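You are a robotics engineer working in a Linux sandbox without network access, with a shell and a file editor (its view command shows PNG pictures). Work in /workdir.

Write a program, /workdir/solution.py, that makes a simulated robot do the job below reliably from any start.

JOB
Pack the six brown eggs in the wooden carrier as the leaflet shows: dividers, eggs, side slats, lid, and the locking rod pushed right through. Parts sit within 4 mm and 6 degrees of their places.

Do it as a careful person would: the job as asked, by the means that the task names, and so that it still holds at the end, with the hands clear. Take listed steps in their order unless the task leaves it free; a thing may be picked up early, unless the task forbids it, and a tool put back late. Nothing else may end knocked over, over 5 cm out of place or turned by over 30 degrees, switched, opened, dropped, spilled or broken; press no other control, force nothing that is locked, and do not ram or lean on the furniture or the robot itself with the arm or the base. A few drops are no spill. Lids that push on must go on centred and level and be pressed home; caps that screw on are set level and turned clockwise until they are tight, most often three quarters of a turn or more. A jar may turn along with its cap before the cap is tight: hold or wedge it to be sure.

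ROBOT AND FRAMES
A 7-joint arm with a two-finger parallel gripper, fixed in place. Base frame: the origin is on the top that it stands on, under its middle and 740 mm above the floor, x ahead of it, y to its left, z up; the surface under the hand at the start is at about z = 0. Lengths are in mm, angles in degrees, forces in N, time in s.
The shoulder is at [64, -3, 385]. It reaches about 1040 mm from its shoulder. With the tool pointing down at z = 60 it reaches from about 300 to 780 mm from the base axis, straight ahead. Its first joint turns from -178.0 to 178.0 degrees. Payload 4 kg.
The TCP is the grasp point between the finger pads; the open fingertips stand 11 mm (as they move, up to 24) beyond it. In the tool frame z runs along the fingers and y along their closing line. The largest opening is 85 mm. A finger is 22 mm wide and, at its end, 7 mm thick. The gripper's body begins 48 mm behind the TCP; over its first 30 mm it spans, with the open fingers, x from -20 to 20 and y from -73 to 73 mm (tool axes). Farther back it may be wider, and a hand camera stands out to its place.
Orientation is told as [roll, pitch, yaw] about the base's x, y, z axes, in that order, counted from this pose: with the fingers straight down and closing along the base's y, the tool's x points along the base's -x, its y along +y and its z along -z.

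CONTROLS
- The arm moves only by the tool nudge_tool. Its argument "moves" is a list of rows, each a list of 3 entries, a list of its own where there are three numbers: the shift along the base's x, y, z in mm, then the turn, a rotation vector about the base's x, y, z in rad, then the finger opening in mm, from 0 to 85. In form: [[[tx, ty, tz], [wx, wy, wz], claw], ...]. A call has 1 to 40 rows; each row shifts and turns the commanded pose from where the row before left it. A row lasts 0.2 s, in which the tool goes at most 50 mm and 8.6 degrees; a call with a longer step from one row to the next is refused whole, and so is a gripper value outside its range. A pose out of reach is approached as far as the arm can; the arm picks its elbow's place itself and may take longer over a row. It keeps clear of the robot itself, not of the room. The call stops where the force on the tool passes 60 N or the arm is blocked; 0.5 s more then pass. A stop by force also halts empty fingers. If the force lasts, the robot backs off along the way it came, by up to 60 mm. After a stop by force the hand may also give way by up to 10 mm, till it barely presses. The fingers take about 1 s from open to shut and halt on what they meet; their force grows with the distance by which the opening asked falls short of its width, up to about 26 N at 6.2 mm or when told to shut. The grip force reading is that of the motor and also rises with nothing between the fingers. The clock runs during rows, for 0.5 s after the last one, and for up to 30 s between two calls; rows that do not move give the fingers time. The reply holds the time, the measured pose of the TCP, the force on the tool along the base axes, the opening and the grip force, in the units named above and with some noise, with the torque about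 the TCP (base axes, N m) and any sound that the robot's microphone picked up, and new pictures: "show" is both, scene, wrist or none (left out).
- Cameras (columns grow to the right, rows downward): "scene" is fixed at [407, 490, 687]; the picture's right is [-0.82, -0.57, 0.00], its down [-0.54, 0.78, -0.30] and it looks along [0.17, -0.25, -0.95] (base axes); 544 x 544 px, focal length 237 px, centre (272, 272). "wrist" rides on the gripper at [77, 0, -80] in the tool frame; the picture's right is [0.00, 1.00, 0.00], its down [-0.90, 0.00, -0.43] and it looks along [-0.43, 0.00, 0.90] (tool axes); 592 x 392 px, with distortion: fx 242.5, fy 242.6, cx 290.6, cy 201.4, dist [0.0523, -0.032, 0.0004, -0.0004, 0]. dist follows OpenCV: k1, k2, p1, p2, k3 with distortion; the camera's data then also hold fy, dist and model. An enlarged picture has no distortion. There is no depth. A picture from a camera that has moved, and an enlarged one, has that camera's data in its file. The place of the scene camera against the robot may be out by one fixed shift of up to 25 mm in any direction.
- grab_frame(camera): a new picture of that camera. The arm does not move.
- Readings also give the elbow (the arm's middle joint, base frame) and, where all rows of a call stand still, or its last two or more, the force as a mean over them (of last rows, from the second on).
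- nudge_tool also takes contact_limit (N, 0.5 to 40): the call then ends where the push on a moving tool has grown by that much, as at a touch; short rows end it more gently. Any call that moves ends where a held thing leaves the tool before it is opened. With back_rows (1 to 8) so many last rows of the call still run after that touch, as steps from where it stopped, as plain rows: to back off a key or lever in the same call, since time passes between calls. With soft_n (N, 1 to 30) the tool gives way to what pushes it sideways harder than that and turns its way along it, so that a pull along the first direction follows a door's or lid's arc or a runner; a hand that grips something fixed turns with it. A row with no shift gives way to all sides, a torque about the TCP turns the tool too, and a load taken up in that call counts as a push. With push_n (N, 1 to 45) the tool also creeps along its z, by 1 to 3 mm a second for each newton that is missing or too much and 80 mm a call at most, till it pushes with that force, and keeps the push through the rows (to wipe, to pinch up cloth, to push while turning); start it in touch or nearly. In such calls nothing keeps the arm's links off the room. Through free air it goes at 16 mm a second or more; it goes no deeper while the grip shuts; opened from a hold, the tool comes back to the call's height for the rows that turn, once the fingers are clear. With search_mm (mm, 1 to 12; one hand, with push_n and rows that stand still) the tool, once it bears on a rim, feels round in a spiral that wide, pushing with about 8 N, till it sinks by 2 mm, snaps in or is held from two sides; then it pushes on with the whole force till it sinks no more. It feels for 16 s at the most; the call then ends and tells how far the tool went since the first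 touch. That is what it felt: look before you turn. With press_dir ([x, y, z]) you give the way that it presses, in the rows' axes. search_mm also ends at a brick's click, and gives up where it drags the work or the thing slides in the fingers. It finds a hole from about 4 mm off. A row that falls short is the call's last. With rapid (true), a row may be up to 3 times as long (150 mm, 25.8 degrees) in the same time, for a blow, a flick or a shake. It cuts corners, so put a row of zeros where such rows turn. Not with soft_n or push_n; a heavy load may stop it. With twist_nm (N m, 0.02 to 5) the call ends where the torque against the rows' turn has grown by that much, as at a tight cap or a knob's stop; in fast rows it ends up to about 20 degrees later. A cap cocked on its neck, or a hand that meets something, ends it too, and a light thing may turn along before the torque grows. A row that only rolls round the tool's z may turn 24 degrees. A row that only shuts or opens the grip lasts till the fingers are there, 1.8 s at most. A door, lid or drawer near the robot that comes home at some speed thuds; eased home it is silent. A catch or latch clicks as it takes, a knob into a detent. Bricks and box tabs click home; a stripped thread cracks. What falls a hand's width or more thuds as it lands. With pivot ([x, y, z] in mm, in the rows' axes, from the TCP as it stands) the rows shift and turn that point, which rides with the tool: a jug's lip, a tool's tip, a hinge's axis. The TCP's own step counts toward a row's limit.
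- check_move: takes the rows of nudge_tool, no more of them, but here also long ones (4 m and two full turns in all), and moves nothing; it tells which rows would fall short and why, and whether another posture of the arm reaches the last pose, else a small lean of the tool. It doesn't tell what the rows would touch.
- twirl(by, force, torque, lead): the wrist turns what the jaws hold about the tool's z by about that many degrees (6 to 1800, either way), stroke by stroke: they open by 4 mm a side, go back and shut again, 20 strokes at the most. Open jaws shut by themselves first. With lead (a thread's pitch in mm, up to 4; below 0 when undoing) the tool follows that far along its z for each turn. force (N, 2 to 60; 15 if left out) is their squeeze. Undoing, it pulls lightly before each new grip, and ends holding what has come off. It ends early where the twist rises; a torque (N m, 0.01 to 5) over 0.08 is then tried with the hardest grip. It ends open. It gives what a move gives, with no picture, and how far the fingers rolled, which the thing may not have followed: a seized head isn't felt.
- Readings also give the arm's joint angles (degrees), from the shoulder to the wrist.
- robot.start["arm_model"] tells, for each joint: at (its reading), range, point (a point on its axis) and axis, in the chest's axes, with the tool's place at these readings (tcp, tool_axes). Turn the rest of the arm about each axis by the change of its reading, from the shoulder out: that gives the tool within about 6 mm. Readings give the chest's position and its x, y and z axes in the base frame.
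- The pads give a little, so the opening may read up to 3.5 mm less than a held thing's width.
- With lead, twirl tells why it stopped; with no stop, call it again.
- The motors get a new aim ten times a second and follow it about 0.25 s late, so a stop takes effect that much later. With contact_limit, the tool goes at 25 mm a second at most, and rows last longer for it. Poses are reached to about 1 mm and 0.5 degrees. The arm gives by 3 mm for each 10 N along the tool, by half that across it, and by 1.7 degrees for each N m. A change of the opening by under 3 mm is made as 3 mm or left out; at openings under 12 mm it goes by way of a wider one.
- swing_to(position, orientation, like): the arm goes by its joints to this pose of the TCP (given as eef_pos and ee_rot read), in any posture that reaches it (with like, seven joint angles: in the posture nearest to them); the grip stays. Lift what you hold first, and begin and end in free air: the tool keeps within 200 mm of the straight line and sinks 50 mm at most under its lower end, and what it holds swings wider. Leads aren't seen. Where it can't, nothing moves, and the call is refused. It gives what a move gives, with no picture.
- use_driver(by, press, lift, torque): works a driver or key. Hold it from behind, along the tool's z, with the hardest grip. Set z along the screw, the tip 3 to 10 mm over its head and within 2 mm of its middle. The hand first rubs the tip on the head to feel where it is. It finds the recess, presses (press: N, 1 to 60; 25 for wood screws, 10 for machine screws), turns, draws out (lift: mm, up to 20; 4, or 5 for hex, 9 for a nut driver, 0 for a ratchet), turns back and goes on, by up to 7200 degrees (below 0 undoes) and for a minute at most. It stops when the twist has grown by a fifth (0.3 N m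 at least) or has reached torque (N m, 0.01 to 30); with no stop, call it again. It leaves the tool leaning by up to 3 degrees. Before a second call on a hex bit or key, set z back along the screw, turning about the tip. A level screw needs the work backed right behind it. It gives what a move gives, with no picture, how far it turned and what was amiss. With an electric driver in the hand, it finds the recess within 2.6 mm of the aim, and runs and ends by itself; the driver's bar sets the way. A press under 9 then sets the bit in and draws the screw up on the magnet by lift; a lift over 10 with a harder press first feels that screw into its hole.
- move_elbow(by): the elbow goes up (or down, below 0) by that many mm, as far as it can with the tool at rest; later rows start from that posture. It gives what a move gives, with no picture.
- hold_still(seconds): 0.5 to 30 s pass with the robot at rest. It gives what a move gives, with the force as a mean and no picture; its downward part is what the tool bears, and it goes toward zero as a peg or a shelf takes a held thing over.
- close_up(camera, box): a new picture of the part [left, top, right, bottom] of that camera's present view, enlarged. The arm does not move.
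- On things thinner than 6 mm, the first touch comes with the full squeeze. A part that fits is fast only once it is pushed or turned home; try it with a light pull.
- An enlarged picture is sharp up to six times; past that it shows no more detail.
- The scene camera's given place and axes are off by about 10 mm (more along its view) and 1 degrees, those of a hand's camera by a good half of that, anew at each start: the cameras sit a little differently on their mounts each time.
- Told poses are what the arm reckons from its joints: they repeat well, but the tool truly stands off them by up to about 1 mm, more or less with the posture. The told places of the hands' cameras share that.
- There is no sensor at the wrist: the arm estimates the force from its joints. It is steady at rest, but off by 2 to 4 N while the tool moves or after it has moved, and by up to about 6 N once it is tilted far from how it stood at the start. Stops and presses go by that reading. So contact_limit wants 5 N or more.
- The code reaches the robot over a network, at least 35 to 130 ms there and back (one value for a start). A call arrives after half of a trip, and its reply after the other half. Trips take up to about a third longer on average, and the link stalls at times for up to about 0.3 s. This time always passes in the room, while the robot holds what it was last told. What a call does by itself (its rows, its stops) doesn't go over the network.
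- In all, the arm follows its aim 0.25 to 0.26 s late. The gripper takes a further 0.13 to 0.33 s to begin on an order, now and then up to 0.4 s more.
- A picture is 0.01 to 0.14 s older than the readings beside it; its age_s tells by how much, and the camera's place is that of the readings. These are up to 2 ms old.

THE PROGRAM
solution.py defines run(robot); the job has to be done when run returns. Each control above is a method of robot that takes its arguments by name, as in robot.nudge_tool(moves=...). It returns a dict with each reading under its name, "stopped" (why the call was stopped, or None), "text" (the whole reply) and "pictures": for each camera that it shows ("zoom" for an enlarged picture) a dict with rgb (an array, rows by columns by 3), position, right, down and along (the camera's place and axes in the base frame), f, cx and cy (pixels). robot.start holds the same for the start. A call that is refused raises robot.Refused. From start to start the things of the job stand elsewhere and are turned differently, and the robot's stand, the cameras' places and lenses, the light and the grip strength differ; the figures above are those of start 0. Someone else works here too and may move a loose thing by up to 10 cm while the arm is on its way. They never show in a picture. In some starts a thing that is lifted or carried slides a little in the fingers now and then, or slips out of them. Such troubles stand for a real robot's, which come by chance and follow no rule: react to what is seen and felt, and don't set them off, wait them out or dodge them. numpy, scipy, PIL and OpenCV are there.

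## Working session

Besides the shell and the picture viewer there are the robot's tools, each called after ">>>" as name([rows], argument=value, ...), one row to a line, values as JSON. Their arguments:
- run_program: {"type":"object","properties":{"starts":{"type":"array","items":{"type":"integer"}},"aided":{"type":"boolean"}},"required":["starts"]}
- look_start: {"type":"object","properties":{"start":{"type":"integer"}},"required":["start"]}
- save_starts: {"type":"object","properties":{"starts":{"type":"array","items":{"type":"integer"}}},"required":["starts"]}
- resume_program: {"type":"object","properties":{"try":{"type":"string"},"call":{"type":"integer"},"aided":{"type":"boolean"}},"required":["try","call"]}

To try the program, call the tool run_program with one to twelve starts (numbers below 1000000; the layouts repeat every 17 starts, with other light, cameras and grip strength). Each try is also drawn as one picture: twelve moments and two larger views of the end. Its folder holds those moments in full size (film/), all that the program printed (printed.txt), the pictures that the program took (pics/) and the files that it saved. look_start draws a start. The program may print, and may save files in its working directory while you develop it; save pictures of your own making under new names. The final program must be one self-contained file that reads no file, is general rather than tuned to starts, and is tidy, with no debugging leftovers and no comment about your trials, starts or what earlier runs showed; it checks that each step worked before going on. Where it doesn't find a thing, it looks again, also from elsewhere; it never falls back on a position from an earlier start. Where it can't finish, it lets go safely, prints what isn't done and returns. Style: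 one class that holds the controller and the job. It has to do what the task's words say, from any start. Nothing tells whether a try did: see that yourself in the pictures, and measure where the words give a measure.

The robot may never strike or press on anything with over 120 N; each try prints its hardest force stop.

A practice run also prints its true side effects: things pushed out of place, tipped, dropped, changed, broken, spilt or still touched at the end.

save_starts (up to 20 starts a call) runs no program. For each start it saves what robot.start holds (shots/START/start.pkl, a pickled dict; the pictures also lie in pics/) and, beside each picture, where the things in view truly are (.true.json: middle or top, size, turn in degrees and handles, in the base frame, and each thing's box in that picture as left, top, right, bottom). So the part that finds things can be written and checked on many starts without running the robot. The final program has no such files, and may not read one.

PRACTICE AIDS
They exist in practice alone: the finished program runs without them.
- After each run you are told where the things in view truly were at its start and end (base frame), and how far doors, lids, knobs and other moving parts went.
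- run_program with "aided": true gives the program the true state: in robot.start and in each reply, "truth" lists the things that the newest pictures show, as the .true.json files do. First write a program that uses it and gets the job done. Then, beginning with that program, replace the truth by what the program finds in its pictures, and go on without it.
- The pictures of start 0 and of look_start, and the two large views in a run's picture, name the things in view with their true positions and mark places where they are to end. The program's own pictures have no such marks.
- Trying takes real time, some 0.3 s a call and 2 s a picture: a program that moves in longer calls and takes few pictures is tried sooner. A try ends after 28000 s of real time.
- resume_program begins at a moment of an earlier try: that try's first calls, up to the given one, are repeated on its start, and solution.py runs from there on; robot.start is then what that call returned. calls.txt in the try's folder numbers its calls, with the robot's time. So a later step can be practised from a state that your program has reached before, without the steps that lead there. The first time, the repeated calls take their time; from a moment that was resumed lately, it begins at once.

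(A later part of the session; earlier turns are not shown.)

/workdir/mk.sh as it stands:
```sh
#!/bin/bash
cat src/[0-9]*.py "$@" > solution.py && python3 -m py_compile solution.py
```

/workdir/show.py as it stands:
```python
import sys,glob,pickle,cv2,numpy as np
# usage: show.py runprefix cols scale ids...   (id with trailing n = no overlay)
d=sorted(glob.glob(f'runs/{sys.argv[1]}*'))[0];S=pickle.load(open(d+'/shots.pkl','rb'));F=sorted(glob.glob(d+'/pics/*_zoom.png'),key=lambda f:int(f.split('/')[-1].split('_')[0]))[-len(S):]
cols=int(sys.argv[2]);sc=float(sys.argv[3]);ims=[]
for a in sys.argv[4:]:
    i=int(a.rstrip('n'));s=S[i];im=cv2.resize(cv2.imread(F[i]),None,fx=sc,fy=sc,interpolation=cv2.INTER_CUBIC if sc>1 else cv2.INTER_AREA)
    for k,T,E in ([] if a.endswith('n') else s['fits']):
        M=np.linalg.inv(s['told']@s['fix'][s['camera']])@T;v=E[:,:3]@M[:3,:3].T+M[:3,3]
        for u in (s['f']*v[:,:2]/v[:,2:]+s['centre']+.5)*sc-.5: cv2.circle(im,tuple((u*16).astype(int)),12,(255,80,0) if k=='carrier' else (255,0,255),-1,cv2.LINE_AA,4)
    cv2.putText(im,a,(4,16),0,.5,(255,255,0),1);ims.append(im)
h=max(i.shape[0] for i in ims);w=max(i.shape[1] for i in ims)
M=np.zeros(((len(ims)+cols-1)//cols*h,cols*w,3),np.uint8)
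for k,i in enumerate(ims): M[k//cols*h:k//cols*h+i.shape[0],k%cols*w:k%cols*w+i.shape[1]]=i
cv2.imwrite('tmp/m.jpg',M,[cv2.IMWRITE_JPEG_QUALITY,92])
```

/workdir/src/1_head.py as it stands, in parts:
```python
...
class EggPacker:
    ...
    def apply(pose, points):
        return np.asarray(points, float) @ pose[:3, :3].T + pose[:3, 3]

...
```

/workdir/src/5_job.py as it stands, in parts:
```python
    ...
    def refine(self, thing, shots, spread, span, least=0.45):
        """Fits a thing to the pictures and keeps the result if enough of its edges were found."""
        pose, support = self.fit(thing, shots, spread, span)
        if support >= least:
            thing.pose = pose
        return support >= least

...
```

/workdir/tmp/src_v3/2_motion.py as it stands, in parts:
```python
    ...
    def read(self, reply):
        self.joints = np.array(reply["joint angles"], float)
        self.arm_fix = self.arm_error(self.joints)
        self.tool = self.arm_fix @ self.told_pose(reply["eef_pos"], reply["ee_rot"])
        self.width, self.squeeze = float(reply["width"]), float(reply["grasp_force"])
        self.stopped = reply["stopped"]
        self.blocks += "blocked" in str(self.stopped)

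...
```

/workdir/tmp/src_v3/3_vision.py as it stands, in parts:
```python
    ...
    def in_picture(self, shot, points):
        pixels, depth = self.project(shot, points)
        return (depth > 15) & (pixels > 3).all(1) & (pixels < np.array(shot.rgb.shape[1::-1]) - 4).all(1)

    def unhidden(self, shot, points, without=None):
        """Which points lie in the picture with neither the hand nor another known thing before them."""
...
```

```bash
cd /workdir && sed -n 1,240p src/5_job.py
```

```text
    # ---------------------------------------------------------------- handling

    def refine(self, thing, shots, spread, span, least=0.45):
        """Fits a thing to the pictures and keeps the result if enough of its edges were found."""
        pose, support = self.fit(thing, shots, spread, span)
        if support >= least:
            thing.pose = pose
        return support >= least

    def set_carrier(self, pose):
        self.carrier.pose = pose
        for thing in self.things:
            if thing.seat is not None:
                thing.pose = pose @ thing.seat

    def see_carrier(self, shots, play=4):
        """Measures the carrier, and tells whether it was seen.

        Half of its edges still fit when it has slid along one of its sides, so a poor fit is tried from nearby too.
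        """
        known, spread = self.carrier.pose, (play, play, 0.3, 0.03, 0.03, play / 5)
        pose, support = self.fit(self.carrier, shots, spread, 1.5 * play)
        seen, fits = support >= 0.45, []
        for by, way in product((-24, -18, -12, -6, 6, 12, 18, 24), np.eye(3)[:2]) if support < 0.62 else ():
            self.set_carrier(known @ self.pose(by * way))
            fits.append(self.fit(self.carrier, shots, (4, 4, 0.3, 0.03, 0.03, 2), 6))
        other, better = max(fits, key=lambda each: each[1], default=(None, 0))
        if better > max(0.6, support + 0.1):
            pose, seen = other, True
        self.set_carrier(self.pose((*pose[:2, 3], 0), self.yaw_of(pose)) if seen else known)
        return seen

    def study_carrier(self):
        """Finds the carrier, with its x pointing away from the robot, and calibrates both cameras on it."""
        sides = [(-45, 330, 5, 0), (-135, 260, -5, 0), (-160, 260, -5, 0), (-90, 240, 15, 120), (-90, 250, 20, 0),
                 (-90, 240, 15, -120), (0, 350, 10, 0), (45, 260, 0, 0), (0, 250, 25, 0), (0, 200, 15, 0)]
        last_seen = []
        for attempt in range(5):
            self.carrier = self.find("carrier", last_seen)
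            bearing = self.bearing_of(self.carrier.pose[:3, 3])
            yaw = bearing + self.wrap(self.yaw_of(self.carrier.pose) - bearing, 180)
            self.set_carrier(self.pose((*self.carrier.pose[:2, 3], 0), yaw))
            if self.calibrate([self.look_at(self.carrier, yaw + turn, *view) for turn, *view in sides]):
                self.travel(self.from_arm_coordinates((bearing - 25 * attempt, 300, 340, bearing, 0, 0)))
                measured = self.carrier.pose
                seen = self.calibrate_scene() and self.see_carrier([self.look_at(self.carrier, yaw, 250)], 1)
                if seen and self.farthest_shift(self.carrier, measured) < 4:
                    return
            last_seen = [self.middle_of(self.carrier)]
            self.forget([self.carrier])
            self.uncalibrate()
        raise RuntimeError("the cameras could not be calibrated on the carrier")

    def find_carrier(self):
        """Finds the carrier again after it has been moved; by its lid, once that is on."""
        packed = [self.carrier] + [thing for thing in self.things if thing.seat is not None]
        mark = next((thing for thing in packed if thing.kind == "lid"), self.carrier)
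        self.forget(packed)
        try:
            found = self.find(mark.kind, [self.middle_of(mark)])
        finally:
            self.things += packed
        self.forget([found])
        yaw = self.yaw_of(self.carrier.pose)
        yaw += self.wrap(self.yaw_of(found.pose) - yaw, 180)
        self.set_carrier(self.pose((*found.pose[:2, 3], 0), yaw))

    def check_carrier(self):
        """Looks whether the carrier still stands where it did, and else finds it again."""
        shots = [self.look_at(self.carrier, self.yaw_of(self.carrier.pose), 280), self.scene_shot(self.carrier)]
        if not self.see_carrier(shots, 8):
            self.find_carrier()

    def resting_spread(self, part, play):
        """The spread for a part that may have been pushed about on what it rests on."""
        upright = np.abs(part.pose[2, :3]) > 0.7
        return (*np.where(upright, 0.5, play), *np.where(upright, play / 2, 0.1))

    def approach(self, part, grasp, opening, spread=None):
        """Comes near a part in two stages, measuring it at each. grasp is the tool's pose in the part's frame."""
        self.grip(opening)
        for above, go in ((100, self.travel), (20, self.reach)):
            tool = self.backed(part.pose @ grasp, 30)
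            go(self.within_reach(self.raised(tool, above)))
            shot = self.shoot(self.corners_of(part))
            if not self.refine(part, [shot], spread or self.resting_spread(part, 4), 2 + above / 16):
                raise RuntimeError("it is no longer where it was")

    def take(self, part, tool, thickness):
        """Comes down on a part from just above it and grips it."""
        opening = self.claw
        self.settle(self.backed(tool, 22), [(0, 0, 42)], (1, 0.4, 0.8))
        self.move(self.backed(self.command, -22), 8, contact_limit=10)
        if np.linalg.norm((self.tool - tool)[:3, 3]) > 3.5:
            raise RuntimeError("the fingers met something on their way to it")
        if part.kind == "egg" or self.lean_of(part.pose) > 45:
            self.settle(tool, [(0, 0, 20)], (0.8, 0.3, 0.5))
        if part.kind in PLATES and thickness > 20 and self.depth_beside(part, tool) < 2:
            self.feel_ground(part)
        if part.kind == "egg":
            self.grip(thickness - 6)
            self.grip_gently()
        else:
            self.grip(max(0.0, thickness - 9))
        if not max(2.0, thickness - 4.5) < self.width < 1.15 * thickness + 2:
            self.grip(opening)
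            raise RuntimeError("the fingers missed it")
        part.in_hand, part.origin, self.held = self.inv(self.tool) @ part.pose, part.pose, part
        self.square_held()

    def depth_beside(self, plate, tool):
        """How far the fingertips reach past the middle plane of a plate that lies between them edge to edge."""
        tips = [(side, 0, self.tip_length(self.width)) for side in (-11, 11)]
        return (self.apply(self.inv(plate.pose) @ tool, tips)[:, 1] * np.sign(plate.pose[:3, 1] @ tool[:3, 2])).max()

    def feel_ground(self, plate):
        """Lowers the fingertips to the ground beside a flat plate, which also tells how high the plate lies."""
        if not self.move(self.backed(self.command, -9), 0.6, contact_limit=6):
            self.move(self.backed(self.command, 0.3))
            plate.pose = self.raised(plate.pose, 2 - self.depth_beside(plate, self.tool))

    def holding(self):
        return self.held is not None and self.width > self.claw + 1.5

    def square_held(self):
        """The pads centre what they hold, and lay its faces along their own."""
        part = self.held
        if part.kind != "egg":
            across = part.in_hand[:3, np.abs(part.in_hand[1, :3]).argmax()]
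            part.in_hand = self.turned(part.in_hand, self.turn_between(across, (0, np.sign(across[1]), 0)), (0, 0, 15))
        part.in_hand[1, 3] -= self.apply(part.in_hand, self.shapes[part.kind].middle)[1]

    def lift(self, by):
        self.reach(self.raised(self.command, by), 8)

    def let_go(self, opening):
        if self.held:
            self.held.pose = self.tool @ self.held.in_hand
        self.held = None
        self.grip(opening)
        self.move(self.backed(self.command, 40), 10)

    def farthest_shift(self, part, pose):
        corners = self.shapes[part.kind].corners
        return np.linalg.norm(self.apply(pose, corners) - self.apply(part.pose, corners), axis=1).max()

    def edge_on(self, tool):
        """Whether the scene camera lies in the plane of the finger pads, and so cannot see a thin part slide."""
        ray = tool[:3, 3] - self.views["scene"]["position"]
        return self.held.kind in (*PLATES, "rod") and abs(ray @ tool[:3, 1]) < 0.22 * np.linalg.norm(ray)

    def held_shots(self, zoom):
        """Pictures of these points of the held part, of the carrier, and of the whole part."""
        part = self.held
        if not self.holding():
            raise RuntimeError("it has slipped from the fingers")
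        self.square_held()
        return [self.shoot(self.apply(self.tool @ part.in_hand, zoom)),
                self.shoot(self.corners_of(self.carrier), "scene" if part.kind == "rod" else "wrist"),
                self.scene_shot(part)]

    def shows_carrier(self, shot):
        """Whether enough of the carrier is in the picture and not hidden by the hand."""
        return len(self.visible_edges(self.carrier, self.carrier.pose, shot)) > 40

    def see_held(self, zoom):
        """Measures the carrier and the held part anew. Tells whether either has moved."""
        part = self.held
        if part.kind == "egg":
            self.grip_gently()
        shots = self.held_shots(zoom)
        if part.kind == "rod":
            if self.shows_carrier(shots[1]):
                self.see_carrier(shots)
        elif not self.see_carrier(shots):
            self.find_carrier()
            return True
        before = part.pose
        if not self.edge_on(self.tool):
            across = np.abs(part.in_hand[1, :3]) > 0.7
            between_pads = (*np.where(across, 0.3, 12), *np.where(across, 10, 0.05))
            spread = (3, 1, 3, 8, 8, 0.01) if part.kind == "egg" else between_pads
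            unmoved = self.fit(part, shots, (0.5, 0.5, 0.5, 0.2, 0.2, 0.2), 1.6)[1]
            pose, support = self.fit(part, shots, spread, 1.3 * max(spread[:3]))
            if max(support, unmoved) < 0.4:
                raise RuntimeError("it is not to be seen in the hand")
            clearer = support > unmoved + (0.06 if part.kind == "rod" else 0)
            if part.kind == "egg" or clearer and self.farthest_shift(part, pose) > 2.5:
                part.pose = pose
        if part.kind in PLATES:
            self.refine(part, shots[:2], (4, 0.3, 0.05, 0.02, 0.02, 0.02), 5, 0.3)
        elif part.kind == "lid":
            self.refine(part, shots[:2], (1, 1, 0.5, 0.5, 0.5, 0.3), 3, 0.3)
        elif part.kind == "rod":
            self.refine(part, shots, (8, 0.3, 0.1, 0.01, 0.1, 0.05), 10, 0.3)
        part.in_hand = self.inv(self.tool) @ part.pose
        return self.farthest_shift(part, before) > (5 if part.kind == "egg" else 2.5)

    def over(self, seat, by=0.0):
        """The tool pose that holds the part so far above a seat in the carrier."""
        return self.raised(self.carrier.pose @ seat @ self.inv(self.held.in_hand), by)

    def bring(self, seat, by, zoom):
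        """Carries the held part to hover above its seat, until it is seen to lie still in the fingers."""
        for _ in range(6):
            if np.linalg.norm((self.over(seat, by) - self.tool)[:3, 3]) > 40 or self.edge_on(self.tool):
                high = self.overhead(self.over(seat), TRAVEL_Z)
                turns = [self.turned(high, (0, 0, turn), high[:3, 3]) for turn in (0, 25, -25, 45, -45)]
                shown = next((tool for tool in turns if self.reachable(tool) and not self.edge_on(tool)), turns[0])
                self.travel(shown)
                if self.see_held(zoom):
                    continue
                if shown is not turns[0]:
                    self.travel(high)
            seated = self.over(seat, 3)
            if not self.reachable(seated) or self.clearance(seated, self.width, self.held) < 0.5:
                raise RuntimeError("it lies too far askew in the fingers")
            self.reach(self.over(seat, by), contact_limit=10)
            if not self.see_held(zoom):
                return
        raise RuntimeError("it keeps sliding in the fingers")

    def is_seated(self, part, seat):
        """Whether a part lies in its seat, either way round."""
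        place = self.carrier.pose @ seat
        if part.kind == "egg":
            return np.linalg.norm((part.pose - place)[:3, 3]) < 3.5 and self.lean_of(part.pose) < self.egg_lean
        return min(self.farthest_shift(part, place @ self.pose(yaw=turn)) for turn in (0, 180)) < 4

    def check_seated(self, part, seat):
        """Looks whether a part that has been let go lies in its seat."""
        shots = [self.look_at(self.carrier, self.yaw_of(self.tool), 250), self.scene_shot(self.carrier)]
        self.see_carrier(shots)
        part.pose = self.carrier.pose @ seat
        if not self.refine(part, shots, (3, 3, 3, 1, 1, 1), 4) or not self.is_seated(part, seat):
            raise RuntimeError("it is not in its place")

    # ------------------------------------------------------------------ plates

    def plate_grasps(self, plate, seat):
```

```bash
cd /workdir && sed -n 568,790p src/5_job.py
```

```text
    # ------------------------------------------------------------- lid and rod

    def place_lid(self, lid, seat):
        grips = [(-90, 0, 16)] + [(0, tilt, 69.4) for tilt in range(0, 31, 5)]
        for (heading, tilt, thickness), turn in ((grip, turn) for grip in grips for turn in (0, 180)):
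            grasp = self.backed(self.hand((0, 0, 10 + tilt / 5), heading, tilt), self.tip_length(thickness))
            if self.reachable(self.raised(lid.pose @ self.pose(yaw=turn) @ grasp, 30)):
                lid.pose = lid.pose @ self.pose(yaw=turn)
                break
        else:
            raise RuntimeError("it is out of reach")
        opening = min(OPEN, thickness + 20)
        self.approach(lid, grasp, opening)
        self.take(lid, lid.pose @ grasp, thickness)
        self.lift(30)
        mouth = POST_Z - END_WALL_Z
        for attempt in range(4):
            self.bring(seat, mouth + 8, self.shapes["lid"].corners)
            self.settle(self.over(seat, mouth + 2), self.apply(lid.in_hand, [(-85, 0, 0), (85, 0, 0)]), (0.4, 0.4, 1))
            self.ease_down(mouth + 3, 0.6 * attempt * self.carrier.pose[:3, 0])
            if self.tool[2, 3] < self.over(seat, 4)[2, 3]:
                self.let_go(opening)
                return self.check_seated(lid, seat)
            self.lift(self.over(seat, mouth + 12)[2, 3] - self.command[2, 3])
        raise RuntimeError("it does not go down over the posts")

    def rod_seat(self, tip, pitch=0.0, yaw=0.0):
        """The rod's pose in the carrier with its tip at that x, slanted about the first bore."""
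        return self.pose((-90, 0, BORE_Z), yaw, pitch) @ self.pose((tip - 25, 0, 0))

    def tip_of(self, pose):
        """Where in the carrier the tip of a rod at that pose is."""
        return self.apply(self.inv(self.carrier.pose) @ pose, (115, 0, 0))

    def threaded(self, thing):
        """Whether the thing is a rod that passes through the carrier's first bore."""
        along, *aside = self.apply(self.inv(thing.pose) @ self.carrier.pose, (-90, 0, BORE_Z))
        return thing.kind == "rod" and abs(along) < 115 and np.hypot(*aside) < 5

    def unrolled(self, pose):
        return self.pose(pose[:3, 3], self.yaw_of(pose), -np.degrees(np.arcsin(pose[2, 0])))

    def rolled(self, pose, grasp, rod, room):
        """The rod's pose, rolled no farther than it takes for the hand to have reach and room; else None."""
        poses = (self.unrolled(pose) @ self.pose(roll=roll)
                 for roll in sorted(range(-40, 41, 4), key=lambda angle: abs(angle - 1) * (1 + (angle < 0))))
        return next((each for each in poses if self.free(each @ grasp, ROD_OPENING, rod, room)), None)

    def rod_grasp(self, rod):
        """A grip for which there is reach and room, as near the rod's middle as may be."""
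        deep = product([(10, 8)], (0, -10), (-10, 5, 20, 35))
        shallow = sorted(product([(6, 1), (3, 1)], (0, -10, -20, 15), (-10, 5, 20, 35, 48, 60)), key=lambda o: o[2])
        for (depth, room), tilt, along in chain(deep, shallow):
            grasp = self.backed(self.hand((along, 0, 0), 0, tilt), self.tip_length(12) - depth)
            pose = self.rolled(rod.pose, grasp, rod, room)
            if pose is not None:
                rod.pose = pose
                return grasp
        raise RuntimeError("it is out of reach")

    def place_rod(self, rod, seat):
        if not self.threaded(rod):
            self.start_rod(rod)
        for _ in range(5):
            tip = self.see_rod(rod)
            if tip > self.apply(seat, (115, 0, 0))[0] - 1.7:
                return
            self.advance_rod(rod, tip)
        raise RuntimeError("it does not go right through")

    def start_rod(self, rod):
        """Takes the rod by its middle, slides it into the first post and leaves it hanging there."""
        grasp = self.rod_grasp(rod)
        self.approach(rod, grasp, ROD_OPENING, (4, 3, 3, 0.01, 1, 1))
        self.take(rod, rod.pose @ grasp, 12)
        self.lift(28)
        # The knob may lie under the plate that the robot stands on.
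        overlap = self.corners_of(self.stand)[:, 0].max() + 15 - self.corners_of(rod)[:, 0].min()
        self.move(self.pose((max(overlap, 0), 0, 0)) @ self.command, 10, contact_limit=10)
        zoom = [(20, 0, 0), (140, 0, 20), (140, 0, -20)]
        for _ in range(4):
            self.check_carrier()
            before = self.rolled(self.carrier.pose @ self.rod_seat(-105), grasp, rod, 3)
            if before is None:
                raise RuntimeError("there is no room for it before the carrier")
            roll = self.inv(self.carrier.pose @ self.rod_seat(-105)) @ before
            self.bring(self.rod_seat(-105) @ roll, 0, zoom)
            tip_and_middle = self.apply(rod.in_hand, [(115, 0, 0), (0, 0, 0)])
            self.settle(self.over(self.rod_seat(-99) @ roll), tip_and_middle, (2, 0.5, 0.5))
            if all(self.feed_rod(rod, self.rod_seat(tip) @ roll, zoom) for tip in (-83, -60)):
                tip = 4 + rod.in_hand[0, 3]
                if self.move(self.over(self.rod_seat(tip) @ roll), 5, contact_limit=10):
                    self.move(self.over(self.rod_seat(tip, -7) @ roll))
                    return self.let_go(ROD_OPENING)
            self.reach(self.over(self.rod_seat(-108) @ roll), 5)
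        raise RuntimeError("it does not go into the first post")

    def feed_rod(self, rod, seat, zoom):
        """Moves the rod on. Tells whether its tip is in the bore, with neither carrier nor rod having given way."""
        if not self.move(self.over(seat), 2, contact_limit=9):
            return False
        shots, known = self.held_shots(zoom), self.carrier.pose
        if self.shows_carrier(shots[1]):
            steady = self.see_carrier(shots[1:]) and self.farthest_shift(self.carrier, known) < 4
        else:
            support = self.fit(self.carrier, shots[:1], (1.5, 1.5, 0.3, 0.03, 0.03, 0.3), 3)[1]
            steady = support > 0.3 or not self.shows_carrier(shots[0])
        return steady and self.tip_of(self.fit(rod, shots, (12, 0.5, 1, 0.01, 1, 0.3), 16)[0])[0] > -91

    def see_rod(self, rod):
        """Measures the rod in the carrier from the side. Gives the x of its tip."""
        shots = [self.look_at(rod, self.yaw_of(self.carrier.pose) - 90, 230, 20),
                 self.shoot(self.corners_of(self.carrier)), self.scene_shot(rod)]
        if not self.see_carrier(shots, 10):
            raise RuntimeError("the carrier is no longer where it was")
        tip, fits = self.tip_of(rod.pose)[0], []
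        for pitch in (-8, 0):
            rod.pose = self.carrier.pose @ self.rod_seat(tip, pitch)
            fits.append(self.fit(rod, shots, (15, 4, 3, 0.01, 3, 4), 16))
        rod.pose, support = max(fits, key=lambda each: each[1])
        if support < 0.45:
            raise RuntimeError("it is not to be seen in the carrier")
        rod.pose = self.unrolled(rod.pose)
        return self.tip_of(rod.pose)[0]

    def advance_rod(self, rod, tip):
        """Takes the rod between the posts, where the camera sees its tip, and feeds it through the second post."""
        for along in (37, 45, 53, 62, 72, 82, 92, 99, 106, 20):
            tool = self.backed(rod.pose @ self.hand((along, 0, 0), 0), self.tip_length(12) - 7)
            if tip - 115 + along > -68 and self.clearance(tool, ROD_OPENING, rod) > 0.3:
                break
        else:
            raise RuntimeError("there is no room to take it between the posts")
        self.grip(ROD_OPENING)
        self.travel(self.backed(tool, 40))
        self.take(rod, tool, 12)
        rod.origin = None
        if tip < 79:
            self.move(self.over(self.rod_seat(tip)), 2, contact_limit=12)
        for _ in range(3 if tip < 88 else 0):
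            self.reach(self.over(self.rod_seat(79)), 4, contact_limit=10)
            self.see_held([(along + 20, 0, 0), (135, 0, 20), (135, 0, -20)])
            if np.linalg.norm(self.tip_of(rod.pose)[1:] - (0, BORE_Z)) < 1.2:
                break
        self.move(self.over(self.rod_seat(min(110.8, 185 - along))), 2, contact_limit=9)
        self.let_go(ROD_OPENING)

    # ----------------------------------------------------------------- the job

    def put_back(self):
        """Sets what is still held down where it was taken from, and draws the open hand back."""
        part = self.held
        if self.holding() and part.origin is not None:
            tool = part.origin @ self.inv(part.in_hand)
            with suppress(RuntimeError, self.robot.Refused):
                if np.linalg.norm((tool - self.tool)[:3, 3]) > 25:
                    self.travel(self.raised(tool, 90))
                if self.move(self.raised(tool, 10), 5, contact_limit=8):
                    self.ease_down(10, 1.3 * tool[:3, 1])
        self.let_go(self.width + 10 if part else self.claw)

    def pack(self, kind, place, seat, last_seen=()):
        """Finds a part and puts it in its seat. After a mishap it looks at everything anew and begins again."""
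        while self.mishaps < MOST_MISHAPS:
            part = self.find(kind, last_seen)
            start = self.middle_of(part)
            try:
                if not self.is_seated(part, seat):
                    place(part, seat)
                part.seat = seat
                return
            except (RuntimeError, self.robot.Refused) as trouble:
                print(f"Trouble with the {NAMES[kind]}: {trouble}.")
                self.mishaps += 1
                if self.blocks > 1:
                    raise RuntimeError("something unknown is in the way of the arm") from trouble
                if self.held:
                    part.pose = self.tool @ part.in_hand
                places = [self.middle_of(part), start]
                self.put_back()
                places += [self.middle_of(thing) for thing in [part, *self.loose(kind)]]
                last_seen = [np.array([*point[:2], 30]) for point in places]
                self.look_over(kind)
        raise RuntimeError(f"the {NAMES[kind]} could not be put in its place")

    def look_over(self, kind):
        """Forgets where the loose parts of a kind and their holder were, and checks on the carrier and the rest."""
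        self.forget([thing for thing in self.things if thing.seat is None
                     and HOLDERS.get(thing.kind, thing.kind) in (HOLDERS.get(kind, kind), "rod rest")])
        with suppress(RuntimeError):
            self.check_carrier()
        # The hand keeps clear of a known thing, and it is not mistaken for a fallen part.
        for other in ("rack", "rod", "lid", "board"):
            if other != kind:
                self.follow_leads(other, self.tiles, RESTS[other][:1])
        for rod in self.loose("rod"):
            self.things.append(self.thing("rod rest", self.pose((*rod.pose[:2, 3], 0), self.yaw_of(rod.pose))))

    def run(self):
        steps = [("long", self.place_plate, self.pose((0, 0, FLOOR_Z)))]
        steps += [("short", self.place_plate, self.pose((x, 0, FLOOR_Z), -90)) for x in (-NOTCH_X, NOTCH_X)]
        steps += [("egg", self.place_egg, self.pose((*cell, EGG_SEAT_Z))) for cell in CELLS]
        steps += [("slat", self.place_plate, self.pose((0, y, CELL_WALL_Z))) for y in (GROOVE_Y, -GROOVE_Y)]
        steps += [("lid", self.place_lid, self.pose((0, 0, END_WALL_Z))), ("rod", self.place_rod, self.rod_seat(111))]
        try:
            self.move(self.overhead(self.command, SWING_Z))
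            self.study_carrier()
            while steps:
                self.pack(*steps[0])
                if [step[0] for step in steps[:2]] == ["egg", "slat"]:
                    self.straighten_eggs()
                steps.pop(0)
            print("The carrier is packed and locked.")
        except (RuntimeError, self.robot.Refused) as trouble:
            print(f"Stopped: {trouble}. Not done: {', '.join(NAMES[step[0]] for step in steps)}.")
            self.put_back()
        self.move(self.overhead(self.command, 260))


def run(robot):
    EggPacker(robot).run()
```

```bash
cd /workdir && cat src/3_vision.py
```

```text
    # ---------------------------------------------------------------- pictures

    @staticmethod
    def told_camera(picture):
        out = np.eye(4)
        axes = np.column_stack([picture["right"], picture["down"], picture["along"]])
        out[:3, :3] = Rotation.from_matrix(axes).as_matrix()
        out[:3, 3] = picture["position"]
        return out

    def camera_of(self, shot):
        return shot.told @ self.camera_fix[shot.camera]

    def project(self, shot, points):
        """Pixels and depths of points of the base frame."""
        local = self.apply(self.inv(self.camera_of(shot)), points)
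        depth = np.maximum(local[..., 2:], 1.0)
        return shot.f * local[..., :2] / depth + shot.centre, depth[..., 0]

    def shoot(self, points=None, camera="wrist"):
        """A picture, enlarged as far as it still shows these points."""
        view = self.views[camera]
        size = np.array(view["rgb"].shape[1::-1], float)
        middle, half = size / 2, size / 2
        told = self.tool @ self.mount if camera == "wrist" else self.told_camera(view)
        if points is not None:
            local = self.apply(self.inv(told @ self.camera_fix[camera]), points)
            pixels = view["f"] * local[:, :2] / np.maximum(local[:, 2:], 10) + (view["cx"], view["cy"])
            low, high = np.clip(pixels.min(0) - 12, 0, size), np.clip(pixels.max(0) + 12, 0, size)
            half = size / 2 * np.clip(((high - low) / size).max(), 1 / 6, 1)
            middle = np.clip((low + high) / 2, half, size - half)
        box = [int(round(value)) for value in (*(middle - half), *(middle + half))]
        picture = self.robot.close_up(camera=camera, box=box)["pictures"]["zoom"]
        if self.held:
            self.held.pose = self.tool @ self.held.in_hand
        return SimpleNamespace(camera=camera, rgb=np.asarray(picture["rgb"]), f=picture["f"], smooth={},
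                               centre=np.array([picture["cx"], picture["cy"]]) - 0.5,
                               told=told, tool=self.tool, joints=self.joints, opening=self.width)

    def in_picture(self, shot, points):
        pixels, depth = self.project(shot, points)
        return (depth > 15) & (pixels > 3).all(1) & (pixels < np.array(shot.rgb.shape[1::-1]) - 4).all(1)

    def unhidden(self, shot, points, without=None):
        """Which points lie in the picture with neither the hand nor another known thing before them."""
        seen = self.in_picture(shot, points)
        hand = self.hand_boxes(shot.opening)
        solids = [(shot.tool, hand[hand[:, 0, 1] < 60] if shot.camera == "wrist" else hand, 1.5)]
        solids += [(thing.pose, self.shapes[thing.kind].boxes, -0.3) for thing in self.things if thing is not without]
        eye = self.camera_of(shot)[:3, 3]
        for pose, boxes, margin in solids:
            back = self.inv(pose)
            seen[seen] = ~self.behind(boxes, self.apply(back, points[seen]), self.apply(back, eye), margin)
        return seen

    def visible_edges(self, thing, pose, shot):
        edges = self.outline(thing.kind, (self.inv(pose) @ self.camera_of(shot))[:3, 3])
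        return edges[self.unhidden(shot, self.apply(pose, edges[:, :3]), thing)]

    @staticmethod
    def greenness(colours):
        return 400 * (colours[..., 1:2] - colours[..., :1]) / (colours[..., 1:2] + colours[..., :1] + 40)

    def green_tones(self, colours):
        """What tells a green part from its ground: mainly its hue, and its brightness where the light bleaches that."""
        return np.concatenate([self.greenness(colours), 70 * np.log(colours[..., 1:2].clip(0) + 40)], axis=-1)

    def scan_edges(self, kind, edges, pose, shot, span):
        """Measures the contrast across each edge, for span mm to both sides of where it should be.

        The slopes tell how the edges move in the picture with the pose and with the thing's thickness.
        """
        points = edges[:, :3]
        pixels, depth = self.project(shot, self.apply(pose, points))
        along = self.project(shot, self.apply(pose, points + 0.1 * edges[:, 3:]))[0] - pixels
        length = np.linalg.norm(along, axis=1) + 1e-9
        along /= length[:, None]
        normal = along[:, ::-1] * (1, -1)
        scale = shot.f / depth
        step = np.maximum(span * scale, 3.0) / 12
        blur = max(0.7, round(float(np.median(step)) * 1.4) / 2)
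        if blur not in shot.smooth:
            shot.smooth[blur] = cv2.GaussianBlur(shot.rgb.astype(np.float32), (0, 0), blur)
        across = (step[:, None] * np.arange(-13, 14))[:, :, None] * normal[:, None]
        colours = 0
        for aside in (-1.3 * blur, 0, 1.3 * blur):
            grid = ((pixels + aside * along)[:, None] + across).astype(np.float32)
            colours += cv2.remap(shot.smooth[blur], grid, None, cv2.INTER_CUBIC, borderMode=cv2.BORDER_REPLICATE) / 3
        if kind in GREEN:
            tones = self.green_tones(colours)
            gain = maximum_filter1d(self.colour_map(kind, colours[:, 1:-1]), 2 * int(3 * blur / np.median(step)) + 3)
        else:
            tones, gain = colours, 160 / (colours[:, 1:-1].max(2) + 40)
        contrast = gain * np.linalg.norm(tones[:, 2:] - tones[:, :-2], axis=2)
        contrast *= ((length > 0.03 * scale) * np.hypot(blur, 1) / step)[:, None]
        moved = [self.apply(self.twist(0.01 * unit), points) for unit in np.eye(6)]
        moved.append(points + np.sign(points) * (0, 0.01, 0))
        slopes = [((self.project(shot, self.apply(pose, each))[0] - pixels) * normal).sum(1) / 0.01 for each in moved]
        return SimpleNamespace(points=points, pixels=pixels, normal=normal, scale=scale, step=step,
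                               contrast=contrast, light=colours.sum(2), slopes=np.column_stack(slopes))

    @staticmethod
    def nearest_edges(scan):
        """For each scan line its likeliest edge: offset in pixels, weight, and how far the light falls there.

        Blur makes the bright side of an edge look larger, in proportion to that fall.
        """
        contrast = scan.contrast
        inner = contrast[:, 1:-1]
        peaks = (inner >= contrast[:, 2:]) & (inner > contrast[:, :-2])
        score = peaks * inner * np.exp(-0.5 * (np.arange(-11, 12) / 7) ** 2)
        best, row = score.argmax(1) + 1, np.arange(len(contrast))
        before, peak, after = contrast[row, best - 1], contrast[row, best], contrast[row, best + 1]
        between = 0.5 * (before - after) / np.minimum(before - 2 * peak + after, -1e-6)
        aside = np.ceil(2 / scan.step).astype(int)
        near, far = (scan.light[row, np.clip(best + 1 + side * aside, 0, 26)] for side in (-1, 1))
        offset = (best - 12 + np.clip(between, -0.5, 0.5)) * scan.step
        return offset, np.clip(peak / 45, 0, 1) * peaks.any(1), (near - far) / (near + far + 5)

    @staticmethod
    def joined(scans):
        return SimpleNamespace(**{key: np.concatenate([vars(scan)[key] for scan in scans]) for key in vars(scans[0])})

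    @staticmethod
    def best_trial(scan, spread, span):
        """Of many small changes of pose, the one that lays the edges on the most contrast."""
        sway = np.abs(scan.slopes[:, :6] / scan.scale[:, None])
        limit = np.minimum(spread, 0.8 * span / (np.percentile(sway, 97, axis=0) + 1e-6))
        rows = np.arange(0, len(scan.step), len(scan.step) // 700 + 1)
        worth = scan.contrast / (scan.contrast + 40)

        def best(trials):
            columns = np.rint(trials * limit @ (scan.slopes / scan.step[:, None])[rows, :6].T).astype(int)
            return trials[(worth[rows, np.clip(columns + 12, 0, 24)].sum(1) - (trials ** 2).sum(1)).argmax()]

        cloud = np.random.default_rng(0).uniform(-1, 1, (2000, 6))
        cloud[0] = 0
        trial = best(cloud)
        for size in (0.5, 0.25):
            trial = best(np.clip(trial + size * cloud[:500], -1, 1))
            for unit in np.eye(6):
                trial = best(np.clip(trial + np.linspace(-2, 2, 81)[:, None] * unit, -1, 1))
        return trial

    def fit(self, thing, shots, spread, span):
        """Fits a thing's edges to the pictures, starting from its present pose.

        spread tells how far it may be off along and about its own axes, and span how far (mm) an
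        edge may be from its place. Gives the pose and the share of the edges that were found.
        """
        pose, spread = thing.pose, np.array(spread, float)
        stages = [(span * 0.55 ** k, True) for k in range(8) if span * 0.55 ** k > 1.6]
        support = 0.0
        for stage, (reach, coarse) in enumerate(stages + [(1.6, False), (1.0, False), (0.7, False)]):
            if stage <= len(stages):
                edges = [(self.visible_edges(thing, pose, shot), shot) for shot in shots]
            scans = [self.scan_edges(thing.kind, rows, pose, shot, reach) for rows, shot in edges if len(rows) > 5]
            if not scans:
                return thing.pose, 0.0
            scan = self.joined(scans)
            if coarse:
                pose = pose @ self.twist(self.best_trial(scan, spread * 0.6 ** stage, reach))
                continue
            offset, weight, fall = self.nearest_edges(scan)
            offset -= self.bloom * fall
            noise = np.hypot(0.35, 0.2 * reach * scan.scale)
            # The thickness and each picture's place are left a little free, so that they do not bend the pose.
            slopes = np.hstack([scan.slopes, block_diag(*[each.normal * each.scale[:, None] for each in scans])])
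            freedom = np.array([*spread, 0.2, *np.repeat([0.05] + [0.3] * (len(scans) - 1), 2)])
            gone, change = np.zeros((2, len(freedom)))
            gone[:6] = self.difference(thing.pose, pose)
            for slack in (3, 2, 1.5, 1, 1):
                miss = (offset - slopes @ change) / noise
                trust = (0.15 * weight ** 2 / noise ** 2 / (1 + (miss / slack) ** 2))[:, None] * slopes
                change = np.linalg.solve(trust.T @ slopes + np.diag(freedom ** -2),
                                         trust.T @ offset - gone / freedom ** 2)
            pose = pose @ self.twist(change[:6])
            support = float(np.mean((np.abs(miss) < 2.2) & (weight > 0.25)))
        return pose, support

    def uncalibrate(self):
        self.carrier = None
        self.camera_fix = {"wrist": np.eye(4), "scene": np.eye(4)}
        self.joint_fix = np.zeros(7)
        self.bloom = 0.7

    def apparent_carrier(self, shot):
        """Where the carrier seems to stand in the picture of a camera that is not calibrated yet, and the support."""
        self.forget([self.carrier])
        yaws = self.yaw_of(self.carrier.pose) + np.arange(-3, 4, 1.5)
        found = self.search("carrier", shot, SEEMING_RESTS, self.middle_of(self.carrier), 100, yaws)
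        seeming = self.thing("carrier", found[0][1] if found else self.carrier.pose)
        for span in (6, 4, 2):
            seeming.pose, support = self.fit(seeming, [shot], (15, 15, 15, 1, 1, 1.5), span)
        self.things.append(self.carrier)
        return seeming.pose, support

    def calibrate(self, shots):
        """Finds how the hand camera truly sits and how far each joint's reading is out, from views of the carrier.

        Tells whether the views all agree.
        """
        matches = []
        for shot in shots:
            pose, support = self.apparent_carrier(shot)
            if support > 0.5:
                scan = self.scan_edges("carrier", self.visible_edges(self.carrier, pose, shot), pose, shot, 1.0)
                matches.append((shot, shot.told, self.joint_motions(shot.joints), scan, *self.nearest_edges(scan)))
        if len(matches) < 0.7 * len(shots):
            return False

        def misses(values):
            """Adopts the values, and gives how far they and the edges are from where they are expected."""
            mount, carrier, (self.bloom,), self.joint_fix, slips = np.split(values, (6, 12, 13, 20))
            self.camera_fix["wrist"], self.carrier.pose = self.twist(mount), found @ self.twist(carrier)
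            out = [values / freedom]
            out[0][13:20] /= (1 + out[0][13:20] ** 2) ** 0.25
            for (shot, told, motions, scan, offset, weight, fall), slip in zip(matches, slips.reshape(-1, 3)):
                shot.told = self.twist(self.joint_fix @ motions) @ told
                pixels = self.project(shot, self.apply(self.carrier.pose, scan.points) + slip)[0]
                miss = ((pixels - scan.pixels) * scan.normal).sum(1) - offset + self.bloom * fall
                miss *= weight / np.hypot(0.3, 0.15 * scan.scale)
                out.append(0.3 * miss / (1 + miss ** 2) ** 0.25)
            return np.concatenate(out)

        found = self.carrier.pose
        freedom = np.array([8, 8, 8, 1, 1, 1, 20, 20, 0.3, 0.03, 0.03, 5, 1] + [0.06] * 7 + [0.3] * 3 * len(matches))
        misses(least_squares(misses, np.zeros(len(freedom)), x_scale=freedom, ftol=1e-6).x)
        return all(self.fit(self.carrier, [shot], (0.5, 0.5, 0.5, 0.1, 0.1, 0.2), 1.6)[1] > 0.5 for shot, *_ in matches)

    def calibrate_scene(self):
        """Finds how the scene camera truly sits, from its view of the carrier. Tells whether it saw it."""
        for margin in (55, 15):
            shot = self.scene_shot(self.carrier, margin)
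            pose, support = self.apparent_carrier(shot)
            self.camera_fix["scene"] = self.inv(shot.told) @ self.carrier.pose @ self.inv(pose) @ self.camera_of(shot)
        return support > 0.55

    def scene_shot(self, thing, margin=10):
        corners = self.corners_of(thing)
        return self.shoot(np.vstack([corners - margin, corners + margin]), "scene")

    def viewpoint(self, point, heading, distance, tilt=25.0, lowest=0.0):
        """A pose within reach from which the hand camera looks at the point, as near as may be to that asked."""
        options = product((0, -30, 30, -60, 60, 180), range(-48, 41, 8), range(-32, 33, 8))
        for turn, lean, roll in sorted(options, key=lambda option: np.abs(option) @ (0.5, 1, 1.6)):
            tool = self.hand((0, 0, 0), heading + turn, tilt + lean, roll)
            ray = (tool @ self.mount)[:3, :3] @ (0, -0.08, 1)
            tool[:3, 3] = point - (tool @ self.mount)[:3, 3] - distance * ray
            tool[:3, 3] += max(0.0, lowest - tool[2, 3]) * ray / ray[2]
            outside = np.linalg.norm(tool[:2, 3] - self.shoulder[:2]) > 175
            if outside and self.reachable(tool) and self.clearance(tool, self.width, self.held) > 15:
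                return tool
        raise RuntimeError(f"no view of {np.round(point)} is within reach")

    def look_at(self, thing, heading, distance, tilt=25.0, aside=0.0):
        point = self.middle_of(thing) + aside * self.pose(yaw=heading)[:3, 1]
        self.travel(self.viewpoint(point, heading, distance, tilt))
        return self.shoot(self.corners_of(thing))
```

```bash
cd /workdir && python3 show.py 037_start132 3 0.8 231 232 233 246 247 248
```

```text
(no output)
```

View /workdir/tmp/m.jpg

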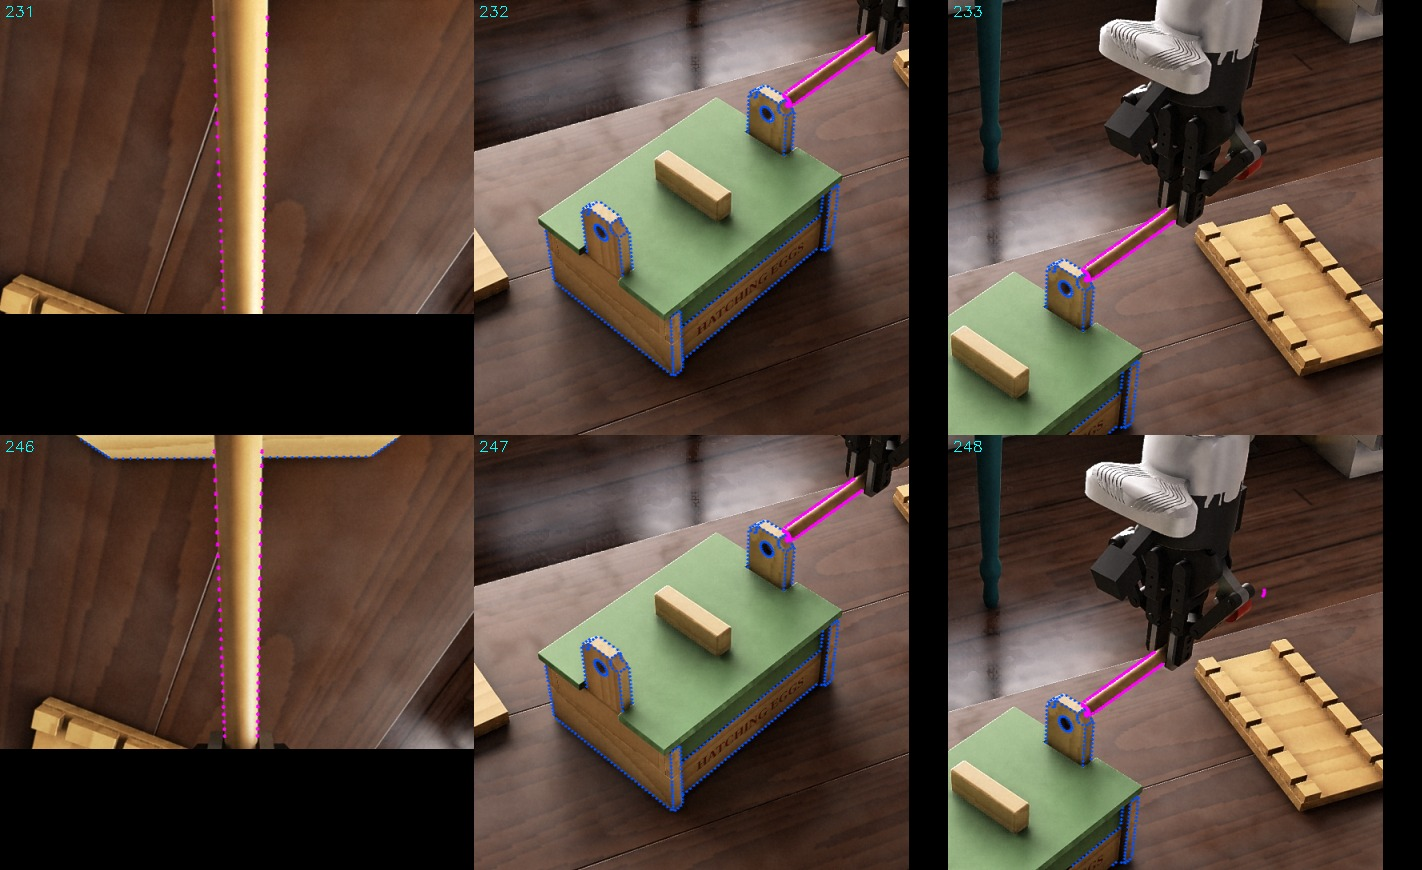

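```bash
cd /workdir && cat ed.py && python3 - <<'EOF'
import re
p='src/5_job.py'
s=open(p).read()
old="""            self.refine(part, shots, (8, 0.3, 0.1, 0.01, 0.1, 0.05), 10, 0.3)
"""
new="""            # The edge of a post that hides the tip would be taken for the tip.
            tip = self.apply(part.pose, [(x, 0, 0) for x in (109, 115, 121, 127)])
            clear = [shot for shot in shots if (self.unhidden(shot, tip, part) == self.in_picture(shot, tip)).all()]
            self.refine(part, clear, (8, 0.3, 0.1, 0.01, 0.1, 0.05), 10, 0.3)
"""
assert old in s
open(p,'w').write(s.replace(old,new))
EOF
cat var.py; ./mk.sh tail.py var.py; grep -n "" runs/037_start132/calls.txt | sed -n 636,648p | cut -c1-200
```

```text
def sub(f,*pairs):
    s=open(f).read()
    for a,b in zip(pairs[::2],pairs[1::2]):
        assert s.count(a)==1,(s.count(a),a)
        s=s.replace(a,b)
    open(f,'w').write(s)

import re
def method(f,name,new):
    s=open(f).read();m=re.search(r'    def '+name+r'\(.*?(?=\n    def |\n    @static|\n    # ---|\n\ndef |\Z)',s,re.S)
    open(f,'w').write(s[:m.start()]+(new.strip('\n')+'\n'+s[m.end():] if new else s[m.end()+1:]))
KINDS = ("long", "short", "egg", "slat", "lid", "rod")
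ORACLE = False
SEED = 0
LOW = False
DROPS = {}
636:636 1004.4 s nudge_tool
637:637 1006.0 s nudge_tool
638:638 1007.4 s nudge_tool
639:639 1009.5 s swing_to
640:640 1011.8 s swing_to
641:641 1013.8 s swing_to
642:642 1013.8 s close_up
643:643 1013.9 s close_up
644:644 1045.5 s nudge_tool
645:645 1047.2 s swing_to
646:646 1048.9 s swing_to
647:647 1051.5 s swing_to
648:648 1054.3 s swing_to
```

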